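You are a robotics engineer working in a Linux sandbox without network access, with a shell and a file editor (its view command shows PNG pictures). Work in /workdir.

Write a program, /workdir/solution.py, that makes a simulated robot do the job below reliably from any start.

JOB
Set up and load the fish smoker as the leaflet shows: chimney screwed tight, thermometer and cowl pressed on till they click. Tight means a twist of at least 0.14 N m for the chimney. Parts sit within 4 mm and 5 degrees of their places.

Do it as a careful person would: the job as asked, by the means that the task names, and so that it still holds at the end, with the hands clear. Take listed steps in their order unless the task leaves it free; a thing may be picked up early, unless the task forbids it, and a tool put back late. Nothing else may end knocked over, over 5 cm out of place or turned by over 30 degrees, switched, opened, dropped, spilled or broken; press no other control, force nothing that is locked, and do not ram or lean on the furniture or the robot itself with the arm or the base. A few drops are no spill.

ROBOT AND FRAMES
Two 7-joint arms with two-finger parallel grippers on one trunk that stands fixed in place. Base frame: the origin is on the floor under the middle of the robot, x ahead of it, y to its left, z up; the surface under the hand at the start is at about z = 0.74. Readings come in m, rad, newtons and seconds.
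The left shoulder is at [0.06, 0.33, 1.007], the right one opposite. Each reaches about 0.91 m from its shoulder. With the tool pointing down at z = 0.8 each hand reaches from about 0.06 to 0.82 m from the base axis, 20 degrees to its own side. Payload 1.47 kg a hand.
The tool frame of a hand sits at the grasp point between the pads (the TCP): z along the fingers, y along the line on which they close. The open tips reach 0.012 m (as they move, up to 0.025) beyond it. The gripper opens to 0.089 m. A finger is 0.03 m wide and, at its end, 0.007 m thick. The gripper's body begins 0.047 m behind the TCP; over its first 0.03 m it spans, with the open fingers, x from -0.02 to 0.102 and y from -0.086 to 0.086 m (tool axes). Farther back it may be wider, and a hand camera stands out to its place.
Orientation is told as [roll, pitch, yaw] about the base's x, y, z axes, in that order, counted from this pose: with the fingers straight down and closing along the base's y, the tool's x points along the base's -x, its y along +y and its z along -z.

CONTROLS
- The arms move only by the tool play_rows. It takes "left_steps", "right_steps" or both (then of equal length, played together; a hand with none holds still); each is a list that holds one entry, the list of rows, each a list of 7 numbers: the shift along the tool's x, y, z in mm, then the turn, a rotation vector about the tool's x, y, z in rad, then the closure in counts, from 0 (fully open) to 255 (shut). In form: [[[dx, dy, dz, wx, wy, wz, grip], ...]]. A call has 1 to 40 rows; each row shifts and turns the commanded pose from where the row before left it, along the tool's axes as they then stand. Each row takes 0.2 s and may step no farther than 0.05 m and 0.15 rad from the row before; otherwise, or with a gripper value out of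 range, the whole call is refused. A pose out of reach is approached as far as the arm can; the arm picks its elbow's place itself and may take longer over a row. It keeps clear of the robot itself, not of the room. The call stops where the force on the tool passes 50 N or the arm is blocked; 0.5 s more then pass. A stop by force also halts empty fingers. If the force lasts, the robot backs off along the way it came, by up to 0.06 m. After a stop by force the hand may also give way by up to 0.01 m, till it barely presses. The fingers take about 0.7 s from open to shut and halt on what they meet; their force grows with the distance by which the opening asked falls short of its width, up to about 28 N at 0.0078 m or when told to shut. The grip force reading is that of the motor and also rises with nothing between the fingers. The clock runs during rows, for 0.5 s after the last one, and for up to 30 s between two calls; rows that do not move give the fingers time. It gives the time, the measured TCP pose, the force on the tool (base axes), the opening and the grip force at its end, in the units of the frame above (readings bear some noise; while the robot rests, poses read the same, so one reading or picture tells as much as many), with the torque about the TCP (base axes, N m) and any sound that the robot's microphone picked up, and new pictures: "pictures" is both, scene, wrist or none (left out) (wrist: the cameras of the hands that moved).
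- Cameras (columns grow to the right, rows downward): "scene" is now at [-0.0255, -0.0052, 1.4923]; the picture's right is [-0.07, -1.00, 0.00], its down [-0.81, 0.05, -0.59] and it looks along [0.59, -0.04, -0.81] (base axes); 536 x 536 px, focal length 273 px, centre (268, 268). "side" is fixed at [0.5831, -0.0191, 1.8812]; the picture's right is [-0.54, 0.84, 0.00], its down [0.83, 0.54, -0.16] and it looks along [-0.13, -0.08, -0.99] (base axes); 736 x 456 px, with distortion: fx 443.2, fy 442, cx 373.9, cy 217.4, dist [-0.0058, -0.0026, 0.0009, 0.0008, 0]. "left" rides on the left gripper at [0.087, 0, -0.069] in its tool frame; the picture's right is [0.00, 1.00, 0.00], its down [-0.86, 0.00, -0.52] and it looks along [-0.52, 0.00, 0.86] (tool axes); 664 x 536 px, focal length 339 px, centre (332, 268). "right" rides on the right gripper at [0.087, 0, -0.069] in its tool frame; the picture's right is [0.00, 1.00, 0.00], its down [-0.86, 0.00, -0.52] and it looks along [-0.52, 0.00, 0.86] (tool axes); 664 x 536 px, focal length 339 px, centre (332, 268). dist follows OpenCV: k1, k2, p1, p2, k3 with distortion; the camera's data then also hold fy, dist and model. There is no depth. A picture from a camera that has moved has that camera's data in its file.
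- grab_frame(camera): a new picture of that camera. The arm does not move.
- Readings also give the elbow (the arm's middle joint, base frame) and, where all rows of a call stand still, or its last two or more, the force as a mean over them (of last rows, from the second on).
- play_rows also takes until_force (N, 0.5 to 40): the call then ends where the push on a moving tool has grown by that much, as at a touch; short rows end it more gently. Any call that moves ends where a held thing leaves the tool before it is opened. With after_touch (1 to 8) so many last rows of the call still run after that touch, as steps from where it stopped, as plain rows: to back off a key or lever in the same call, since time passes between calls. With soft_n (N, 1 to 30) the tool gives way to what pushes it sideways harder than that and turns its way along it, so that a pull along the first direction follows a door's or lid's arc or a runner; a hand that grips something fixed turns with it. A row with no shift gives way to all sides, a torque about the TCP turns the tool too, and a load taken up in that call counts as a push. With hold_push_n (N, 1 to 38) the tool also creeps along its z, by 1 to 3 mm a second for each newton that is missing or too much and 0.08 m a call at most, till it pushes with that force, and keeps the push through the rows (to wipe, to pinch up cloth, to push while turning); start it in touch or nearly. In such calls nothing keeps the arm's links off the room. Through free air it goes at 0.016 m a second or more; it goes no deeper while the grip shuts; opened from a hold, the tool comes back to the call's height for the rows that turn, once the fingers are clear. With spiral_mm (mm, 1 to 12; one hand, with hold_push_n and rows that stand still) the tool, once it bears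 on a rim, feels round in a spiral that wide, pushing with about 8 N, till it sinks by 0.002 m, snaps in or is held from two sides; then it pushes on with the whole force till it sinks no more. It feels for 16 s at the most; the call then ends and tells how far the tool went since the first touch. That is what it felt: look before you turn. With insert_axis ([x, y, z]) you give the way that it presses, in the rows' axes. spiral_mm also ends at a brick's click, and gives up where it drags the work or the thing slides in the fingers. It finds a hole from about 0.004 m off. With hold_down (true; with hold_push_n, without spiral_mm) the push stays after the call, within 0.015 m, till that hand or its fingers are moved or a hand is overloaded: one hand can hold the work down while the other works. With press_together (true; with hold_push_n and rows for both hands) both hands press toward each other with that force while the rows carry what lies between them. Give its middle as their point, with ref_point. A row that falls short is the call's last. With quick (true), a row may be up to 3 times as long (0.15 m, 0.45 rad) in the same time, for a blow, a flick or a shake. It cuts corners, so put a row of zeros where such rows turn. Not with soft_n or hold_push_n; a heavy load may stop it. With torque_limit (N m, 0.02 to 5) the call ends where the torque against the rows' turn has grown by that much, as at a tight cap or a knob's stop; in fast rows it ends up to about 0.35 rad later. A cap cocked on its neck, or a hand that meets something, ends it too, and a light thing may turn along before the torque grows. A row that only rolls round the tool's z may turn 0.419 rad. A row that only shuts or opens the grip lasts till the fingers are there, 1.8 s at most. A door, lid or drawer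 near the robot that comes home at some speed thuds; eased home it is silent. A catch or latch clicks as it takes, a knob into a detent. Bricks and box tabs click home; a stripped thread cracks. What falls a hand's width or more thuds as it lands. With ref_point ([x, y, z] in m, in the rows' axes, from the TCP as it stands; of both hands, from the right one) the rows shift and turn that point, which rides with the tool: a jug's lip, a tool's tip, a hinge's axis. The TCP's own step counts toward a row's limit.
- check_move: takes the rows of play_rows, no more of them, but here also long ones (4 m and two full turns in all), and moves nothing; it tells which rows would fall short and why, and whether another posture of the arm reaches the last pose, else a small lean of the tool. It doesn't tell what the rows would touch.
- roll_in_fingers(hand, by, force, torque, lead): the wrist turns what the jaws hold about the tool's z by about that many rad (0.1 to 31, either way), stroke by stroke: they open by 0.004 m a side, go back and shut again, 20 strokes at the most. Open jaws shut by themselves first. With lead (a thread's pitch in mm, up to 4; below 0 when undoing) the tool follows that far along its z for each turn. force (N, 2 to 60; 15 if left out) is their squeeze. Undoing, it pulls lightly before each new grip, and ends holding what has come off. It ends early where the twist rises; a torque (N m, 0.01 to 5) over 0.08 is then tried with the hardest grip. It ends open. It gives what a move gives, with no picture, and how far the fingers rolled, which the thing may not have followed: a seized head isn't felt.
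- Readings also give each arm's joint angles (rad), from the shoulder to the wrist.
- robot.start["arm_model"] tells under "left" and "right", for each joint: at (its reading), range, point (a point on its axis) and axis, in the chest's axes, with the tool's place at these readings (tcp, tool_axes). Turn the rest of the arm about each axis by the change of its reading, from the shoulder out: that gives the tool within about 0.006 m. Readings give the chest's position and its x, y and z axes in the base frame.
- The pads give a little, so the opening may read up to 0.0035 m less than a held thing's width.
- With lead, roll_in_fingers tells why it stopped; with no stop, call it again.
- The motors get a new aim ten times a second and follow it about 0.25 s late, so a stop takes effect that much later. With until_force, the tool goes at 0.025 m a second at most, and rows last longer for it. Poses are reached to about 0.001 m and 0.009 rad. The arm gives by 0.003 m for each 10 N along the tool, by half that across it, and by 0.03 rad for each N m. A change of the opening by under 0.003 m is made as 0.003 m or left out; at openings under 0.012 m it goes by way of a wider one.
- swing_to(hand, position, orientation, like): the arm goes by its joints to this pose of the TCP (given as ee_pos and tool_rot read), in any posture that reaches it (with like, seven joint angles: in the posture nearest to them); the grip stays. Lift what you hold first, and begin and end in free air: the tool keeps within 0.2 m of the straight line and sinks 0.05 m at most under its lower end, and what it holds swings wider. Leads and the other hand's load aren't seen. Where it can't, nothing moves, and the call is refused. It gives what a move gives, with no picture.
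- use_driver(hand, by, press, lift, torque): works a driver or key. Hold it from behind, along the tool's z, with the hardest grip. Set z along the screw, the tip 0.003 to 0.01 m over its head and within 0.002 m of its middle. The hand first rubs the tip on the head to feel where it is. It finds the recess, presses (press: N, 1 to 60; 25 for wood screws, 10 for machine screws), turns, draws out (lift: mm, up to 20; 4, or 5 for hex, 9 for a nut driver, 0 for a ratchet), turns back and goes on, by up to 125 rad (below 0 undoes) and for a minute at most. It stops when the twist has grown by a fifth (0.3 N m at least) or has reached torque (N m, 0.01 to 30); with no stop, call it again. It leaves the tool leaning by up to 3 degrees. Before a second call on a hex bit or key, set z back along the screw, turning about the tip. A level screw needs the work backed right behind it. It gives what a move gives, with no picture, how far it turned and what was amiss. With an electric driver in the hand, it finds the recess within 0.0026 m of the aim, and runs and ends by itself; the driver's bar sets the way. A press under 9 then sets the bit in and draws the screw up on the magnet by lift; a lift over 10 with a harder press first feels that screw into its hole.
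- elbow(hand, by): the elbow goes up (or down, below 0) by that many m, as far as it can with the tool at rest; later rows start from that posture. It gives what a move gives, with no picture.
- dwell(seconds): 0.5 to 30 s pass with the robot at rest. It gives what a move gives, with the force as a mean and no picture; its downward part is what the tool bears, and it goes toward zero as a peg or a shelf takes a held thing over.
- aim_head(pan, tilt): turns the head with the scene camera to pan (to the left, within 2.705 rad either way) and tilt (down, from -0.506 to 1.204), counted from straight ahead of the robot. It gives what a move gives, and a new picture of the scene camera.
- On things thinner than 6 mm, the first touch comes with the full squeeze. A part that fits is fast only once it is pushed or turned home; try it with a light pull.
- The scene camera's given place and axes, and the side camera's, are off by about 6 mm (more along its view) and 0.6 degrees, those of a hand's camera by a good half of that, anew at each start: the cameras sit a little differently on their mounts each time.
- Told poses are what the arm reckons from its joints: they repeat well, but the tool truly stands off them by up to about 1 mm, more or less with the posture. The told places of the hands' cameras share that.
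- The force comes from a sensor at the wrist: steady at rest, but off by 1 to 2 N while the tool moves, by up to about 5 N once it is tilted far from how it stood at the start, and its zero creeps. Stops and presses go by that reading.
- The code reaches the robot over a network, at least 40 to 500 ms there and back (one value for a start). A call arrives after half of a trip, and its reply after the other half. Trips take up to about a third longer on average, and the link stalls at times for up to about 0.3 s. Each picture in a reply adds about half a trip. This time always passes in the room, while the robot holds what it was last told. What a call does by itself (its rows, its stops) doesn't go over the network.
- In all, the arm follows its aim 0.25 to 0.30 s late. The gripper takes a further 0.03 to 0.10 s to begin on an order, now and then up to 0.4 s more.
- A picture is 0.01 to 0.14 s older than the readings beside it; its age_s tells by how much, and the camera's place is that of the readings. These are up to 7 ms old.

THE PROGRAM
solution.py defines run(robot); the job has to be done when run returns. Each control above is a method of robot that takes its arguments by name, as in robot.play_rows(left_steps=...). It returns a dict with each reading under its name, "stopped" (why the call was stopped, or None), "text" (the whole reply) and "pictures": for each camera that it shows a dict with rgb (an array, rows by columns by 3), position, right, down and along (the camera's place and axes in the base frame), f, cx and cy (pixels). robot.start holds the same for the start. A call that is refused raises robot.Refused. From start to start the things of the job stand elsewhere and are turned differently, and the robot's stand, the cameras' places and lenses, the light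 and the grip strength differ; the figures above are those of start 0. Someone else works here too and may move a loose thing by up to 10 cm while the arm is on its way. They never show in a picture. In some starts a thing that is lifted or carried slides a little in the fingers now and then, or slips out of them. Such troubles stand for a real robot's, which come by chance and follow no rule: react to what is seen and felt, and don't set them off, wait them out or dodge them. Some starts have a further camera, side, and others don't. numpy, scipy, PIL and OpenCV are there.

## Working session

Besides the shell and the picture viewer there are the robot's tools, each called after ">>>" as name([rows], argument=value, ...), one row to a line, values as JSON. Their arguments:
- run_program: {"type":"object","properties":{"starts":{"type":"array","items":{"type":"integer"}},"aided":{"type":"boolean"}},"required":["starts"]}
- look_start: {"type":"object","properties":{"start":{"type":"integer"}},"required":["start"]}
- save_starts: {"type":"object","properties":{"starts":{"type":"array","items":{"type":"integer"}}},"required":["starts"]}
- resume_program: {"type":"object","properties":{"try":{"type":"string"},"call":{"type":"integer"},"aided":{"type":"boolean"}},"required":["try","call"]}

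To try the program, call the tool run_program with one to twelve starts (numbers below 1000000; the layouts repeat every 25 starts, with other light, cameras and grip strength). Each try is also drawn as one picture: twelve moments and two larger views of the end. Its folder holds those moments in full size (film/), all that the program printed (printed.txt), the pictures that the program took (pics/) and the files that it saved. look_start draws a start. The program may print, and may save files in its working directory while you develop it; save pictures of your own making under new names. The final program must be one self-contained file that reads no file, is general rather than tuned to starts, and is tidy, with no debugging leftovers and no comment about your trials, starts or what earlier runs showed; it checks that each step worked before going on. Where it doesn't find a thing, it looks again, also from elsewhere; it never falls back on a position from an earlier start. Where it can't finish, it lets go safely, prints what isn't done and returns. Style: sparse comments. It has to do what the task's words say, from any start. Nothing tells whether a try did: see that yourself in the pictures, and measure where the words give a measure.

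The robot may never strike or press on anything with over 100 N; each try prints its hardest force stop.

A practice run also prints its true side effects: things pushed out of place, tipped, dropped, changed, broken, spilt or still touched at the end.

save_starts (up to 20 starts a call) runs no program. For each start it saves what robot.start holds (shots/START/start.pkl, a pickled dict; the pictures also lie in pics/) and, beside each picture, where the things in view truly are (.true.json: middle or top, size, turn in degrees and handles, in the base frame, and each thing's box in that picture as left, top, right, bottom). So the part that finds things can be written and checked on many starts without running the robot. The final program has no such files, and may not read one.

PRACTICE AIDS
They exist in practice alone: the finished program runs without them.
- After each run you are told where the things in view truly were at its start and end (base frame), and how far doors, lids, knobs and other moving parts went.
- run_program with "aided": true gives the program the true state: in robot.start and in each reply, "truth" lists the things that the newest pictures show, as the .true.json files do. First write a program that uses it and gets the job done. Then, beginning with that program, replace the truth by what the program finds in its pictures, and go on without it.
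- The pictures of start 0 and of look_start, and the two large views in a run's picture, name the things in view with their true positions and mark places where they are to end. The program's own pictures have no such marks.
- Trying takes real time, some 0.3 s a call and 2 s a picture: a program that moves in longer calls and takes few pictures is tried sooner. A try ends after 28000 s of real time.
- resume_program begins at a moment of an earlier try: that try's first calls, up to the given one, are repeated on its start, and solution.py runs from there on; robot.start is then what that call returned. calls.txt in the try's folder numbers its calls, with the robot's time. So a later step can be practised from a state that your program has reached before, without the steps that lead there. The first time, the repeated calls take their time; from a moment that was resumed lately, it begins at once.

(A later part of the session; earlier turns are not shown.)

```bash
cd /workdir && cat src/30_gripper.py src/35_arm.py
```

```text
# ---------------------------------------------------------------- the gripper

MOUNT = frame((86.7, 0, -69.4), (-0.5166, 0, 0.8562), (-0.8562, 0, -0.5166))
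FINGER_EDGES = np.vstack([
    line((11, 54.85, 8), (11, 54.87, -5), 1.4), line((11, 55.9, -9), (11, 55.97, -27), 1.5),
    line((15.54, 47, 10.93), (15.54, 51.5, 10.93), 0.7), line((11, 44.35, 11.64), (-9, 44.38, 11.64), 1.5),
    line((-14.36, 44.34, 6), (-14.36, 44.34, -23), 1.5), line((12.2, 65.24, -39.8), (12.2, 62.08, -36.6), 0.55)])
FINGERS = Shape([FINGER_EDGES, FINGER_EDGES * [1, -1, 1, 1, -1, 1]], [block(1, 1, -200, -199)])


def find_mount(pictures):
    """Where the camera truly sits on the gripper, from the outline of the open fingers."""
    view = View({**pictures[0], "rgb": np.max([p["rgb"] for p in pictures], axis=0)}, MOUNT)
    T, _ = fit([view], FINGERS, np.eye(4), [9, 9, 9, 0.8, 0.8, 0.8])
    T, found = fit([view], FINGERS, T, [1.5] * 6)
    return inv(T) @ MOUNT, found


def gripper_balls(opening):
    """Balls (x, y, z, radius) that fill the gripper and the wrist."""
    y, z = opening / 2, tip_reach(opening)
    elbow = np.array([np.interp(opening, (5, 36, 89), v) for v in ((47, 60, 78), (-40, -50, -68))])
    heel = np.array([y + 27, z - 60])
    finger = [(x, y + 4, z - 4, 4) for x in (-12.5, -6, 0, 6, 12.5)]
    finger += [(x, y + 5.5, z - back, 5.5) for x in (-11, 0, 11) for back in (12, 20, 28, 36)]
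    finger += [(x, *at, 8) for x in (-8, 8) for at in ((y + 11, z - 48), heel, (heel + elbow) / 2, elbow)]
    body = [(0, side, -72, 24) for side in (-28, 0, 28)] + [(4, side, -100, 32) for side in (-24, 24)]
    body += [(0, 0, -back, r) for back, r in ((135, 46), (170, 42), (205, 45), (247, 56))]
    body += [(-44, side, -back, 17) for side in (-8, 8) for back in (98, 116)] + [(93, 0, -86, 24), (62, 0, -110, 16)]
    return np.vstack([finger, np.array(finger) * [1, -1, 1, 1], body])


class Balls(Shape):
    def __init__(self, balls):
        self.balls = balls
        self.bounds = (balls[:, :3] - balls[:, 3:]).min(0), (balls[:, :3] + balls[:, 3:]).max(0)

    def hides(self, points, eye):
        way = (eye - points)[:, None]
        out = self.balls[:, :3] - points[:, None]
        t = np.clip((out * way).sum(2) / (way * way).sum(2), 0, 1)
        return (norm(out - t[..., None] * way, axis=2) < self.balls[:, 3] + 1).any(1)

    def distance(self, points):
        return (norm(points[..., None, :] - self.balls[:, :3], axis=-1) - self.balls[:, 3]).min(-1)


def free_pixels(picture, mount, opening):
    free = np.ones(picture["rgb"].shape[:2], np.uint8)
    balls = gripper_balls(opening)[:50]
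    for (x, y, z), r in zip(apply(inv(mount), balls[:, :3]), balls[:, 3]):
        if z > 2 * r:
            middle = (int(picture["cx"] + picture["f"] * x / z), int(picture["cy"] + picture["f"] * y / z))
            cv2.circle(free, middle, int(picture["f"] * (r + 1.5) / z), 0, -1)
    free[-36:] = 0
    return free


def clearance(poses, balls, things):
    """For each pose, how far the balls stay from the table and the things (shape, pose)."""
    poses = np.array(poses).reshape(-1, 4, 4)
    points = np.einsum("nij,bj->nbi", poses[:, :3, :3], balls[:, :3]) + poses[:, None, :3, 3]
    room = points[..., 2] - TABLE
    for shape, T in things:
        local = apply(inv(T), points)
        near = norm(np.maximum(np.maximum(shape.bounds[0] - local, local - shape.bounds[1]), 0), axis=2) < balls[:, 3] + 25
        room[near] = np.minimum(room[near], shape.distance(local[near]))
    return (room - balls[:, 3]).min(1)

# ---------------------------------------------------------------- arms

class Chain:
    """Kinematics of one arm, for many poses at a time."""
    HOME = np.array([0, -0.2, 0, 2.0, 0, 1.3, 0])

    def __init__(self, model, chest):
        self.at = np.array(model["at"])
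        self.limits = np.array(model["range"])
        self.axes = unit(np.array(model["axis"]) @ chest[:3, :3].T)
        self.points = apply(chest, np.array(model["point"]) * 1000)
        self.tcp = chest @ frame(np.array(model["tcp"]) * 1000, model["tool_axes"][2], model["tool_axes"][1])
        self.shoulder = self.points[0]

    def forward(self, q):
        R, t = np.tile(np.eye(3), (len(q), 1, 1)), np.zeros((len(q), 3))
        axes, points = [], []
        for a, p, d in zip(self.axes, self.points, (q - self.at).T):
            axes.append(R @ a)
            points.append(R @ p + t)
            K = np.cross(np.eye(3), a)
            R = R @ (np.eye(3) + np.sin(d)[:, None, None] * K + (1 - np.cos(d))[:, None, None] * (K @ K))
            t = points[-1] - R @ p
        return R @ self.tcp[:3, :3], R @ self.tcp[:3, 3] + t, np.stack(axes, 1), np.stack(points, 1)

    def solve(self, poses):
        """Joint angles with the elbow up, and a cost that is infinite out of reach."""
        poses = np.array(poses).reshape(-1, 4, 4)
        q = np.tile(self.HOME, (len(poses), 1))
        out = poses[:, :3, 3] - 250 * poses[:, :3, 2] - self.shoulder
        q[:, 0] = np.arctan2(out[:, 1], out[:, 0]) * self.axes[0, 2]
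        R = self.forward(q)[0]
        twist = Rotation.from_matrix(R.transpose(0, 2, 1) @ poses[:, :3, :3]).as_quat()
        q[:, 6] = wrap(2 * np.arctan2(twist[:, 2], twist[:, 3])) * np.sign(self.axes[6] @ self.tcp[:3, 2])
        free = [0, 1, 3, 4, 5, 6]
        for _ in range(30):
            R, p, axes, points = self.forward(q)
            miss = np.c_[(poses[:, :3, 3] - p) / 300, rotvec(poses[:, :3, :3] @ R.transpose(0, 2, 1))]
            J = np.concatenate([np.cross(axes, p[:, None] - points) / 300, axes], 2)[:, free]
            step = np.linalg.solve(J @ J.transpose(0, 2, 1) + 1e-3 * np.eye(6), J @ miss[..., None])[..., 0]
            q[:, free] += step * np.minimum(1, 0.4 / (norm(step, axis=1, keepdims=True) + 1e-9))
            q[:, 3] = np.maximum(q[:, 3], 0.45)
        q[:, 6] = wrap(q[:, 6])
        room = np.minimum(q - self.limits[:, 0], self.limits[:, 1] - q).min(1)
        cost = (10 * np.maximum(1.2 - q[:, 3], 0) ** 2 + 3 * np.maximum(0.8 - room, 0)
                + 3 * np.maximum(0.55 - q[:, 5], 0) + 0.5 * np.maximum(np.abs(q[:, 4]) - 0.9, 0))
        bad = (norm(miss, axis=1) > 0.003) | (q[:, 3] < 0.56) | (room < 0.25) | (q[:, 5] < 0.08)
        return q, np.where(bad, np.inf, cost)


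class Hand:
    def __init__(self, robot, state, name):
        self.robot, self.state, self.name = robot, state, name
        chest = pose(np.array(state["chest position"]) * 1000, np.array(state["chest axes"]).T)
        self.chain = Chain(state["arm_model"][name], chest)
        self.side = 1 if name == "left" else -1
        self.rest = tool((300, self.side * 440, 1080), 0)
        self.grip, self.mount, self.load = 0, MOUNT, None

    def read(self, what):
        return np.array(self.state[f"{self.name}_{what}"])

    @property
    def pose(self):
        return pose(self.read("ee_pos") * 1000, Rotation.from_euler("xyz", self.read("tool_rot")).as_matrix() @ DOWN)

    @property
    def opening(self):
        return float(self.read("opening")) * 1000

    def call(self, control, **arguments):
        self.state.update(getattr(self.robot, control)(**arguments))
        return self.state["stopped"]

    def rows(self, goals, step=40.0, spin=0.14):
        rows, T = [], self.pose
        for goal in goals:
            way, turn = goal[:3, 3] - T[:3, 3], rotvec(inv(T) @ goal)
            n = int(max(1, np.ceil(norm(way) / step), np.ceil(norm(turn) / spin)))
            for i in range(n):
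                R = (T @ pose(turn=turn * i / n))[:3, :3]
                rows.append([*map(float, R.T @ way / n), *map(float, turn / n), self.grip])
            T = goal
        return rows

    def still(self, n):
        return [[0, 0, 0, 0, 0, 0, self.grip] for _ in range(n)]

    def play(self, rows, **how):
        for i in range(0, len(rows), 40):
            if self.call("play_rows", pictures="none", **{self.name + "_steps": [rows[i:i + 40]]}, **how):
                return self.state["stopped"]

    def move(self, *goals, step=40.0):
        stopped = self.play(self.rows(goals, step) + self.still(2))
        if stopped or norm(self.pose[:3, 3] - goals[-1][:3, 3]) > 5:
            raise Trouble(f"the {self.name} hand was held up: {stopped or 'out of reach'}")

    def feel(self, goal, force, step):
        """Goes toward the goal till it touches something; gives the way that is left."""
        self.play(self.rows([goal], step) + self.still(1), until_force=force)
        return norm(goal[:3, 3] - self.pose[:3, 3])

    def open(self, width):
        self.grip = int(np.clip((88.9 - width) / 0.35, 0, 255))
        self.play(self.still(3))

    def shut(self):
        self.grip = 255
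        self.play(self.still(4))

    def swing(self, T):
        self.call("swing_to", hand=self.name, position=(T[:3, 3] / 1000).tolist(), like=self.chain.solve(T)[0][0].tolist(),
                  orientation=Rotation.from_matrix(T[:3, :3] @ DOWN).as_euler("xyz").tolist())

    def twisted(self):
        """Whether the arm has drifted from the posture that the plans count on."""
        q = np.array([self.read("joint angles"), self.chain.solve(self.pose)[0][0]])
        elbows = self.chain.forward(q)[3][:, 3]
        return norm(elbows[0] - elbows[1]) > 110 or abs(q[0, 6] - q[1, 6]) > 1.5

    def picture(self):
        return self.robot.grab_frame(camera=self.name)["pictures"][self.name], self.pose

    def view(self, picture, T):
        loads = [(self.load.shape, self.load.pose)] if self.load else []
        return View(picture, T @ self.mount, free_pixels(picture, self.mount, self.opening), loads)

    def look(self):
        return self.view(*self.picture())
```

```bash
cd /workdir && cat src/40_parts.py src/60_plan.py
```

```text
# ---------------------------------------------------------------- the parts

def corners(a, b):
    return [(x * a, y * b) for x in (1, -1) for y in (1, -1)]


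def rod_shape(fish):
    return Shape([oblong(2.75, 10.7, 22.5, 0.5, 2), uprights(2.75, 10.7, 5, 21, 3),
                  mirrored(line((2.5, 12, 2.5), (2.5, 19, 2.5), 2)), mirrored(line((2.5, 57, 2.5), (2.5, 66, 2.5), 2)),
                  mirrored(line((0, 67, 2.5), (2.2, 67, 2.5))), *[oblong(5, 1.2, 5, 0.2, 2, (0, y)) for y in (55, -55)]],
                 [block(2.5, 67, -2.5, 2.5), block(2.75, 10.7, 0, 22.7), *fish,
                  *[block(5, 1.2, -5, 5, (0, y)) for y in (55, -55)]])


BOX = Shape([oblong(119, 79, 54.7, 2), oblong(107, 67, 45, 2, 8),
             *[oblong(30.3, 35.3, 14.7, 1, 4, (x, 0)) for x in (31, -31)],
             mirrored(np.vstack([line((63, 36, 37.4), (75, 36, 37.4), 3), line((62, 37, 37.4), (62, 50, 37.4), 3),
                                 line((65, 56.2, 47), (80, 56.2, 47), 3), line((81, 40, 47), (81, 55, 47), 3)]))],
            [*walls(119, 79, 3, 0, 54.7), *walls(119, 79, 12, 0, 45), block(119, 79, 0, 7),
             *[block(9.5, 10.1, 0, 37.4, at) for at in corners(71.5, 46.1)]])
PAN = Shape([oblong(24.8, 29.7, 22, 4, 3), oblong(23.8, 28.7, 22, 4, 3), oblong(24.8, 29.7, 0.5, 4, 6)],
            [block(24.8, 29.7, 0, 22)])
PLATE = Shape([oblong(74.8, 49.7, 8.4, 3, 4), oblong(19.8, 2.85, 25.5, 0.5, 2), uprights(19.8, 2.85, 8, 25, 3)],
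              [block(74.8, 49.7, 0, 3), *walls(74.8, 49.7, 1, 0, 8.4), block(19.8, 2.85, 0, 25.5)])
SLOTS = (-80, -48, -16, 16, 48, 80)
NOTCH = np.vstack([line((4.75, 58.3, 110), (4.75, 63, 110), 2), line((3.25, 58.3, 99), (3.25, 58.3, 106), 2),
                   line((0, 58.3, 99), (3, 58.3, 99)), line((5, 58.3, 110), (16, 58.3, 110))])
CHAMBER = Shape([oblong(113, 73, 135, 1, 4), oblong(110, 70, 135, 1, 8), oblong(110, 70, 0, 1, 5),
                 uprights(113, 73, 12, 133, 8), uprights(110, 70, 2, 85, 5),
                 *[mirrored(NOTCH) + [x, 0, 0, 0, 0, 0] for x in SLOTS]],
                [*walls(113, 73, 3, 0, 135), *[block(110, 2.35, 89, 99, (0, y)) for y in (60.65, -60.65)],
                 *[block(7.5, 29.5, 100, 114, (x, 0)) for x in (120.5, -120.5)]])
SPRATS = rod_shape([block(8, 15, -82, 6, (0, y)) for y in (32, -32)])
SALMON = rod_shape([block(7, 13, -75, 5, (0, y)) for y in (34, -34)])
HOOKS = (np.arange(6) - 2.5) * 41
STAND = Shape([*[line((-124, y, 103.6), (124, y, 103.6)) for y in (58, 63, -58, -63)],
               oblong(140, 165, 12.3, 12, 8, (0, -85))],
              [*[block(124.6, 2.5, 84, 98, (0, y)) for y in (60.5, -60.5)],
               *[block(3, 6, 0, 98, at) for at in corners(121.6, 60.5)],
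               *(np.array(walls(140, 165, 6, 0, 12.3)) - 85 * Y), block(140, 165, 0, 4, (0, -85))])
PORT, COLLAR = (-64, 0), (66, 0)
LID = Shape([oblong(115, 75, 8.6, 2), oblong(8.7, 34.5, 38.5, 2, 3), ring(8, 21, 20, PORT), ring(3.8, 20, 12, PORT),
             ring(13, 18, 30, COLLAR), ring(10.5, 18, 24, COLLAR)],
            [block(115, 75, 0, 8.6), block(8.7, 34.5, 24, 39), block(7, 7, 0, 21, PORT), block(10, 10, 0, 17, COLLAR)])
BOARD = Shape([oblong(100, 30, 12, 3), ring(9, 46, 20, (-68, 0))], [block(100, 30, 0, 12), block(9, 9, 0, 46, (-68, 0))])
CHIMNEY = Round([(16.8, -26, -10), (14, -10, 12), (18, 12, 16), (14, 16, 26)],
                [(16.8, -26), (16.8, -10), (18, 12), (18, 16), (14, 26), (10, 26), (13.5, -26)])
THERMOMETER = Round([(19, 8, 22), (2, -22, 8)], [(17.3, 8), (19, 10), (19, 22), (2, -22)])
COWL = Round([(18.7, -14.5, -2), (12, -2, 4), (21, 4, 7), (12, 7, 10), (4, 10, 13)],
             [(18.7, -14.5), (18.7, -2), (21, 4), (21, 7)])


class Grip:
    """A tool pose in a part's frame. The pads' middle line meets the point `at`, `bite` from their tips."""

    def __init__(self, at, yaw, lean, width, bite, floor=-np.inf, cost=0.0):
        T = tool(at, rad(yaw), rad(lean))
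        T[2, 3] = max(at[2], floor + bite * np.cos(rad(lean)) + 16 * abs(np.sin(rad(lean))))
        self.pose = T @ pose(Z * (bite - tip_reach(width)))
        self.width, self.cost = width, cost


class Held:
    """The grip that a hand has on its load."""

    def __init__(self, hand):
        self.pose, self.width = inv(hand.load.local), hand.opening


def grips(at, yaws, leans, *shape, cost=0.0, **limits):
    return [Grip(at, yaw, lean, *shape, cost=cost + abs(lean) / 60 + (lean < 0) / 2, **limits) for yaw in yaws for lean in leans]


AROUND, LEANS = range(0, 360, 15), (0, 15, 25, 35, 45, 55, -15, -30)
PAN_GRIPS = (grips((0, 0, 17), (0, 180), LEANS[:3], 59.4, 6, floor=9.5)
             + grips((0, 0, 17), (90, 270), LEANS[:3], 49.6, 6, floor=9.5))
PLATE_GRIPS = grips((0, 0, 17), (0, 180), LEANS, 5.7, 9, floor=6)
CHAMBER_GRIPS = [g for y in (71.5, -71.5) for g in grips((0, y, 125), (0, 180), LEANS[:3], 3, 10, floor=114)]
ROD_GRIPS = grips((0, 0, 16.5), (90, 270), LEANS, 5.5, 7.5)
LID_GRIPS = grips((0, 0, 31), (90, 270), LEANS, 17.4, 12, floor=13)
CHIMNEY_GRIPS = grips((0, 0, 21), AROUND, (0,), 28, 4)
THERMOMETER_GRIPS = grips((0, 0, 15), AROUND, (0, 15, 30, 45, 60, -15, -30, -45), 38, 7)
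COWL_GRIPS = grips((0, 0, 5.5), AROUND, (0, 15, 30, -15), 42, 10)
FROM_BELOW = [side * lean for side in (1, -1) for lean in range(60, 181, 15)]
CHIMNEY_HOLDS = [Grip((0, 0, -18), yaw, lean, 33.6, 10) for yaw in AROUND for lean in FROM_BELOW]
THERMOMETER_HOLDS = [Grip((0, 0, z), yaw, lean, 4, 9, cost=-z / 20) for yaw in AROUND for lean in FROM_BELOW for z in (-8, -14)]
COWL_HOLDS = [Grip((0, 0, -12), yaw, lean, 37.4, 7) for yaw in AROUND for lean in FROM_BELOW]


class Part:
    """A thing of the job. Its pose is kept relative to what carries it: a hand, another part, or the table."""

    def __init__(self, name, shape, grips=(), holds=(), turns=2, rise=0, slants=(0,), spread=(6, 6, 2, 1, 1, 5)):
        self.name, self.shape, self.grips, self.holds = name, shape, grips, holds
        self.spread = spread
        self.round = isinstance(shape, Round)
        self.turns = [flat(0, 0, 0, 2 * np.pi * i / turns) for i in range(turns)]
        self.entries = [pose((x, 0, rise)) for x in slants]
        self.on = self.local = self.base = self.place = None

    @property
    def pose(self):
        return self.local if self.on is None else self.on.pose @ self.local

    @property
    def seat(self):
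        return self.base.pose @ self.place

    def set(self, T, on):
        self.on, self.local = on, T if on is None else inv(on.pose) @ T

    def level(self):
        """Sets a seated part upright at its known height."""
        if self.base:
            self.base.level()
        self.set(flat(*self.pose[:2, 3], self.seat[2, 3] if self.base else TABLE, yaw_of(self.pose)), self.on)

    def balls(self, T):
        skin = self.shape.skin()
        return np.c_[apply(T, skin[:, :3]), skin[:, 3]]

    def misfit(self):
        """How far the part is from its seat, in mm and degrees."""
        off = inv(self.seat) @ self.pose
        turn = angle(off[:3, 2], Z) if self.round else min(norm(rotvec(off @ T)) for T in self.turns)
        return norm(off[:3, 3]), np.degrees(turn)


# ---------------------------------------------------------------- planning

HOVER, CLEAR, NEAR, GAP, RELEASE = 65.0, 42.0, 15.0, 5.0, 3.0


def backed(poses, by):
    return poses @ pose(-Z * by)


def sweep(a, b, long_way, bend):
    """Poses from a to b, turning about the vertical the short or the long way, on a path bent aside."""
    whole = Rotation.from_matrix(b[:3, :3] @ a[:3, :3].T)
    spin = wrap(2 * np.arctan2(*whole.as_quat()[2:]))
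    tilt = (Rotation.from_rotvec(-spin * Z) * whole).as_rotvec()
    spin -= long_way * np.copysign(2 * np.pi, spin)
    way = b[:3, 3] - a[:3, 3]
    n = 2 + int(max((norm(way) + 2 * norm(bend)) / 35, np.hypot(spin, norm(tilt)) / 0.135))
    return np.array([pose(a[:3, 3] + s * way + np.sin(np.pi * s) * bend, s * spin * Z) @ pose(turn=s * tilt)
                     @ pose(turn=a[:3, :3]) for s in np.linspace(0, 1, n)])


def route(chain, start, goal, balls, things):
    """The lowest clear way: straight up, across, straight down."""
    inward = unit((chain.shoulder - (start[:3, 3] + goal[:3, 3]) / 2) * [1, 1, 0])
    for bend, long_way in itertools.product((0, 70, 150), (False, True)):
        for level in np.arange(min(start[2, 3], goal[2, 3]), 1200, 15):
            a, b = [shifted(T, Z * max(0, level - T[2, 3])) for T in (start, goal)]
            path = sweep(a, b, long_way, bend * inward)
            if clearance(path, balls, things).min() > 10:
                if np.isfinite(chain.solve(path[1:])[1]).all():
                    return [*path, goal]
                break
    return None


def rate(chain, poses, widths, things, back):
    """The cost of gripping or letting go at each pose, infinite where it is blocked or out of reach."""
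    cost = np.zeros(len(poses))
    for width in set(widths):
        mine = np.array(widths) == width
        room = np.min([clearance(backed(poses[mine], by), gripper_balls(width), things) for by in (0, 15, 30, back)], 0)
        cost[mine] = np.where(room > 0, 5 / (np.maximum(room, 0) + 1.5), np.inf)
    free = np.isfinite(cost)
    if free.any():
        cost[free] += chain.solve(np.vstack([poses[free], backed(poses[free], back)]))[1].reshape(2, -1).mean(0)
    return cost
```

```bash
cd /workdir && cat src/70_job.py src/80_work.py; cat dev/dbg.py dev/x2.py
```

```text
# ---------------------------------------------------------------- the scene and the plans

class Scene:
    def __init__(self, robot):
        self.state = dict(robot.start)
        self.hands = [Hand(robot, self.state, name) for name in ("left", "right")]
        self.box, self.stand, self.board = Part("fire box", BOX), Part("rod stand", STAND), Part("board", BOARD)
        self.pans = [Part("wood chip pan", PAN, PAN_GRIPS, rise=60) for _ in range(2)]
        self.plate = Part("drip plate", PLATE, PLATE_GRIPS, rise=35, spread=(6, 6, 5, 8, 8, 5))
        self.chamber = Part("smoke chamber", CHAMBER, CHAMBER_GRIPS, rise=45)
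        slants = (0, 45, -45, 90, -90)
        self.sprats = [Part("sprat rod", SPRATS, ROD_GRIPS, rise=127, slants=slants) for _ in range(4)]
        self.salmon = [Part("salmon rod", SALMON, ROD_GRIPS, rise=120, slants=slants) for _ in range(2)]
        self.lid = Part("smoker lid", LID, LID_GRIPS, turns=1, rise=50)
        self.chimney = Part("chimney", CHIMNEY, CHIMNEY_GRIPS, CHIMNEY_HOLDS, turns=12, rise=40)
        self.thermometer = Part("thermometer", THERMOMETER, THERMOMETER_GRIPS, THERMOMETER_HOLDS, turns=12, rise=55)
        self.cowl = Part("chimney cowl", COWL, COWL_GRIPS, COWL_HOLDS, turns=12, rise=30)
        self.parts = [self.box, self.stand, self.board, *self.pans, self.plate, self.chamber, *self.sprats,
                      *self.salmon, self.lid, self.chimney, self.thermometer, self.cowl]
        self.fences = []

    def other(self, hand):
        return self.hands[hand is self.hands[0]]

    def things(self, *but):
        return [(p.shape, p.pose) for p in self.parts if p.local is not None and p not in but]

    def obstacles(self, *but):
        return self.things(*but) + self.fences

    def way(self, hand, start, goal, opening, load=None, held=None):
        other = self.other(hand)
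        balls = np.vstack([gripper_balls(opening), load.balls(held)]) if load else gripper_balls(opening)
        return route(hand.chain, start, goal, balls, self.obstacles(load) + [(Balls(gripper_balls(89)), other.rest)])

    def picks(self, hand, part, grips):
        """The grips that this hand can take, cheapest first."""
        poses = np.array([part.pose @ g.pose for g in grips])
        cost = np.array([g.cost for g in grips]) + np.where(poses[:, 2, 2] < -0.45, 0, np.inf)
        free = np.flatnonzero(np.isfinite(cost))
        if len(free):
            widths = [grips[i].width + 2 * GAP for i in free]
            cost[free] += rate(hand.chain, poses[free], widths, self.obstacles(part), HOVER)
        return [(cost[i], grips[i]) for i in np.argsort(cost) if np.isfinite(cost[i])]

    def entries(self, part):
        """The poses above the seat from which the part slides in freely."""
        skin, things = part.balls(np.eye(4)), self.things(part)
        lines = [[part.seat @ pose(s * T[:3, 3] + (1 - s) * NEAR * Z) for s in np.linspace(0, 1, 12)] for T in part.entries]
        return [lines[0][-1]] + [line[-1] for line in lines[1:] if clearance(line, skin, things).min() > 0.5]

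    def puts(self, hand, part, grips):
        """The ways to seat the part with these grips: cost, grip, turn in the seat, and entry pose."""
        ways = list(itertools.product(grips, part.turns))
        poses = np.array([part.seat @ turn @ grip.pose for grip, turn in ways])
        cost = rate(hand.chain, poses, [grip.width + 2 * RELEASE for grip, _ in ways], self.obstacles(part), CLEAR)
        entries = self.entries(part)
        ways = [(c + 0.7 * (entry is not entries[0]), grip, turn, entry)
                for c, (grip, turn) in zip(cost, ways) if np.isfinite(c) for entry in entries]
        reach = hand.chain.solve([entry @ turn @ grip.pose for _, grip, turn, entry in ways])[1] if ways else []
        return sorted([(way[0] + c / 2, *way[1:]) for way, c in zip(ways, reach) if np.isfinite(c)], key=first)

    def plan(self, part):
        """The cheapest way to take the part to its seat: cost, hand and grip."""
        options = []
        for hand in self.hands:
            picks = {grip: cost for cost, grip in self.picks(hand, part, part.grips)[:24]}
            if picks:
                options += [(cost + picks[grip], hand, grip, entry @ turn @ grip.pose)
                            for cost, grip, turn, entry in self.puts(hand, part, picks)]
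        for cost, hand, grip, goal in sorted(options, key=first)[:12]:
            if self.way(hand, part.pose @ grip.pose, goal, grip.width, part, inv(grip.pose)):
                return cost, hand, grip
        return np.inf, None, None

    def share(self, parts, base, places):
        """Gives each part one of the places, and sorts them so that none stands in the way of a later one."""
        costs = np.zeros((len(parts), len(places)))
        for (i, part), (j, place) in itertools.product(enumerate(parts), enumerate(places)):
            part.base, part.place = base, place
            costs[i, j] = min(self.plan(part)[0], 100)
        for i, j in zip(*linear_sum_assignment(costs ** 2)):
            parts[i].place = places[j]
        stood = {part: (part.pose, part.on) for part in parts}

        def cost_as_last(last):
            for part in parts:
                part.set(*stood[part] if part is last else (part.seat, base))
            return self.plan(last)[0]

        order = sorted(parts, key=cost_as_last, reverse=True)
        for part in parts:
            part.set(*stood[part])
        return order


# ---------------------------------------------------------------- picking and placing

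FOUND = 0.33


class Worker(Scene):
    def travel(self, hand, goal):
        path = self.way(hand, hand.pose, goal, hand.opening, hand.load, hand.load and hand.load.local)
        if path is None:
            raise Trouble(f"the {hand.name} hand has no clear way")
        hand.move(*path)

    def park(self, hand):
        if norm(hand.pose - hand.rest) > 5:
            try:
                self.travel(hand, hand.rest)
            except Trouble:
                inward = unit((hand.chain.shoulder - hand.pose[:3, 3]) * [1, 1, 0])
                up = shifted(hand.pose, Z * max(0, 1100 - hand.pose[2, 3]))
                hand.play(hand.rows([shifted(hand.pose, 40 * Z), shifted(up, 60 * inward)]))
        if norm(hand.pose - hand.rest) > 5 or hand.twisted():
            hand.swing(hand.rest)

    def use(self, hand):
        self.park(self.other(hand))
        if hand.twisted():
            self.park(hand)

    def refit(self, part, views, spread):
        T, score = fit(views, part.shape, part.pose, spread, self.things(part, *[h.load for h in self.hands]))
        self.log("fit", part, views, T, score)
        if score < FOUND:
            raise Missing(part)
        part.set(T, part.on)

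    def refit_held(self, hand, views):
        part = hand.load
        middle = inv(part.local) @ pose(Z * (tip_reach(hand.opening) - 8))
        T, score = fit(views, part.shape, part.pose, (4, 0.15, 4, 4 if part is self.chamber else 0.5, 6, 0.4), self.things(part), middle)
        self.log("held", part, views, T, score)
        if score < FOUND:
            raise Trouble(f"the {part.name} does not sit in the fingers as it should")
        part.set(T, hand)

    def inspect(self, hand, part, hover):
        """Measures the part from beside the hover pose and from that pose."""
        asides = np.array([shifted(hover @ pose(v), 15 * Z) for v in (40 * Y, -40 * Y, -40 * X, 40 * X)])
        cost = rate(hand.chain, asides, [hand.opening] * 4, self.obstacles(), 0)
        views = []
        for T in [asides[cost.argmin()]] * int(cost.min() < np.inf) + [hover]:
            self.travel(hand, T)
            views.append(hand.look())
        self.refit(part, views, part.spread)

    def grasp(self, hand, part, grip):
        goal = part.pose @ grip.pose
        hand.move(backed(goal, 40))
        if hand.feel(goal, 6, 4) > 2.5:
            hand.move(backed(goal, HOVER))
            raise Trouble(f"the fingers met something at the {part.name}")
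        hand.shut()
        self.log("grip", part, hand)
        if not -4.5 < hand.opening - grip.width < 2.5:
            self.let_go(hand, grip.width + 2 * GAP)
            raise Missing(part)
        hand.load = part
        part.set(hand.pose @ inv(grip.pose), hand)

    def let_go(self, hand, width):
        hand.open(width)
        hand.load = None
        hand.move(backed(hand.pose, CLEAR))

    def pick(self, part):
        measured = None
        for _ in range(4):
            _, hand, grip = self.plan(part)
            if hand is None:
                raise Trouble(f"no grip takes the {part.name} to its place")
            self.use(hand)
            hand.open(grip.width + 2 * GAP)
            hover = backed(part.pose @ grip.pose, HOVER)
            if measured is hand:
                self.travel(hand, hover)
                self.grasp(hand, part, grip)
                return hand
            self.inspect(hand, part, hover)
            measured = hand
        raise Trouble(f"no hand suits the {part.name}")

    def bring(self, hand):
        """Carries the load to just above its seat, measuring both on the way."""
        part = hand.load
        ways = self.puts(hand, part, [Held(hand)])
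        for _, _, turn, entry in ways:
            if self.way(hand, hand.pose, entry @ turn @ inv(part.local), hand.opening, part, part.local):
                break
        else:
            raise Trouble(f"the {part.name} has no way to its place")
        above = inv(part.seat) @ entry
        self.travel(hand, entry @ turn @ inv(part.local))
        views = []
        for stop in (above, pose(NEAR * Z)):
            if views:
                hand.move(*[part.seat @ T @ turn @ inv(part.local) for T in (above, stop)], step=20)
            views.append(hand.look())
            self.refit_held(hand, views[-1:])
            part.base.level()
            self.refit(part.base, views, (4, 4, 1, 0.3, 0.3, 2))
        return part.seat @ turn @ inv(part.local)

    def lower(self, hand, goal):
        """Lowers the load till it rests, and tries to either side where it catches on an edge."""
        part = hand.load
        for x, y in ((0, 0), (1.5, 0), (-1.5, 0), (0, 1.5), (0, -1.5)):
            aim = shifted(goal, part.seat[:3, :3] @ (x, y, 0))
            hand.move(shifted(aim, (NEAR - 3) * Z))
            hand.feel(shifted(aim, -6 * Z), 6, 1.2)
            self.log("down", part, hand, goal)
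            if hand.pose[2, 3] - goal[2, 3] < 6:
                return
        raise Trouble(f"the {part.name} does not go down into its place")

    def put(self, hand):
        part = hand.load
        self.lower(hand, self.bring(hand))
        part.set(part.pose, part.base)
        self.let_go(hand, hand.opening + 2 * RELEASE + 2)
        views = [hand.look()]
        self.refit(part, views, (3, 3, 2, 2, 2, 3))
        self.log("misfit", part, part.misfit())


# ---------------------------------------------------------------- dev
import pickle,time
np.set_printoptions(precision=1,suppress=True,linewidth=200)
def _delta(A,B):
    D=inv(A)@B;return np.r_[D[:3,3],np.degrees(rotvec(D))]
_N=[0]
def _draw(tag,views,items):
    views=views[-1:]
    ims=[]
    for v in views:
        im=cv2.resize(v.rgb,None,fx=1.5,fy=1.5,interpolation=cv2.INTER_CUBIC)
        for k,p in enumerate(items(v)):
            for q in (p+0.5)*1.5-0.5: cv2.circle(im,tuple(np.round(q*8).astype(int)),8,[(255,0,0),(0,255,0)][k%2],-1,cv2.LINE_AA,3)
        ims.append(im)
    cv2.imwrite(f'f{_N[0]:03d}_{tag}.jpg',np.hstack(ims)[:,:,::-1],[1,85])
def _log(self,kind,part,*a):
    n=part.name.split()[-1] if 'rod' not in part.name else part.name.split()[0];t=f"{self.state['time']:.0f}"
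    if kind in('fit','held'):
        views,T,score=a;_N[0]+=1
        print(t,_N[0],kind,n,_delta(part.pose,T),round(score,2))
        _draw(kind+'_'+n,views[-2:],lambda v:[v.trace(part.shape,T,self.things(part))[1]])
        with open('fits.pkl','ab') as f: pickle.dump((_N[0],kind,part.name,part.pose,T,score,[(cv2.imencode('.png',v.rgb)[1],v.T,v.f,v.centre,np.packbits(v.free),[([p.name for p in self.parts if p.shape is a][0],b) for a,b in v.loads]) for v in views],[(p.name,p.pose) for p in self.parts if p.local is not None and p is not part]),f)
    elif kind=='grip':
        h=a[0];print(t,'grip',n,h.name,round(h.opening,1),h.read('grasp_force'),'lean',round(np.degrees(angle(h.pose[:3,2],-Z))),h.read('force'),h.read('joint angles'))
    elif kind=='down':
        h,g=a;print(t,'down',n,h.pose[:3,3]-g[:3,3],h.read('force'),(self.state['stopped'] or '')[:40])
    else: print(t,kind,n,*[np.array(x) if isinstance(x,tuple) else x for x in a])
Worker.log=_log
def _truth(J,truth,only=None):
    P={}
    for u in truth:
        n=u['name'];c=np.array(u['centre'])*1000;y=rad(u['yaw']);z=u['foot_top_z'][0]*1000
        if n in('thermometer','chimney','chimney cowl'): T=pose(c,Z*y)@pose(turn=Y*rad(u['tilt']))
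        elif 'rod' in n and n!='rod stand': T=flat(c[0],c[1],840.5,y)
        elif n=='drip plate': T=flat(c[0],c[1],c[2]-13,y)
        else: T=flat(c[0],c[1],z,y)
        if not any(norm(T-U)<3 for U in P.get(n,[])): P.setdefault(n,[]).append(T)
    for p in J.parts:
        if P.get(p.name) and (only is None or p in only): p.set(P[p.name].pop(0),None)
    R=J.sprats+J.salmon;c=np.mean([r.pose[:3,3] for r in R],0)
    J.stand.set(flat(c[0],c[1],740,yaw_of(R[0].pose)),None)
    x,y=J.box.pose[:2,3]
    J.fences=[(Shape([line((0,0,0),(1,0,0))],[[[0,-330,-50],[200,330,290]]]),pose((x+125,y,740),Y*np.arctan(0.45))),
            (Shape([line((0,0,0),(1,0,0))],[[[-900,-200,0],[900,0,900]]]),pose((x,y-550,740)))]
def _calibrate(J,robot):
    for h in J.hands:
        P=[robot.start['pictures'][h.name]];h.swing(tool((420,h.side*300,1080),0));P.append(h.picture()[0]);h.swing(h.rest);P.append(h.picture()[0])
        h.mount,s=find_mount(P);print(h.name,_delta(MOUNT,h.mount),round(s,2))
import base64
class Counted:
    def __init__(s,r,n=0): s.r,s.n,s.start,s.Refused=r,n,r.start,r.Refused
    def __getattr__(s,k):
        def f(**a):
            s.n+=1;return getattr(s.r,k)(**a)
        return f
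def _ckpt(J,tag):
    ix=lambda o:None if o is None else (J.parts+J.hands).index(o)
    d=dict(n=J.hands[0].robot.n,state={k:v for k,v in J.state.items() if k not in('pictures','truth')},hands=[(h.mount,h.grip,ix(h.load)) for h in J.hands],
      parts=[(ix(p.on),p.local,ix(p.base),p.place) for p in J.parts],fences=[(s.blocks,T) for s,T in J.fences])
    pickle.dump(d,open(f"ck_{d['n']:03d}_{tag}.pkl",'wb'))
def _restore(cls,robot,blob):
    d=pickle.loads(base64.b64decode(blob));R=Counted(robot,d['n']);R.start={**d['state'],**robot.start};J=cls(R);A=J.parts+J.hands;ob=lambda i:None if i is None else A[i]
    for h,(m,g,l) in zip(J.hands,d['hands']): h.mount,h.grip,h.load=m,g,ob(l)
    for p,(o,l,b,pl) in zip(J.parts,d['parts']): p.on,p.local,p.base,p.place=ob(o),l,ob(b),pl
    J.fences=[(Shape([line((0,0,0),(1,0,0))],b),T) for b,T in d['fences']]
    return J
_mv=Hand.move
def _move(s,*goals,**k):
    p0=s.pose[:3,3];_mv(s,*goals,**k);open('moves.txt','a').write(f"{s.state['time']:.0f} {s.name} last {goals[-1][:3,3]-(goals[-2][:3,3] if len(goals)>1 else p0)} err {s.pose[:3,3]-goals[-1][:3,3]} rot {np.degrees(rotvec(s.pose@inv(goals[-1])))} q {s.read('joint angles')}\n")
Hand.move=_move
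CK=None
def run(robot):
    if CK: J=_restore(Worker,robot,CK)
    else: robot=Counted(robot);J=Worker(robot);_calibrate(J,robot);_truth(J,robot.start['truth'])
    def do(p,base=None,place=None):
        if p.on: return
        if base: p.base,p.place=base,place
        J.put(J.pick(p));_ckpt(J,p.name.replace(' ','_'))
    def group(P,base,places):
        for p in (P if P[0].base else J.share(P,base,places)): do(p)
    group(J.pans,J.box,[flat(31,0,9.5),flat(-31,0,9.5)])
    do(J.plate,J.box,flat(0,0,38));do(J.chamber,J.box,flat(0,0,45))
    for R,ix in((J.sprats,(0,2,3,5)),(J.salmon,(1,4))): group(R,J.chamber,[flat(SLOTS[i],0,101.5) for i in ix])
    do(J.lid,J.chamber,flat(0,0,130,0 if J.chamber.pose[:2,0]@[-0.3,-1]>0 else np.pi))
```

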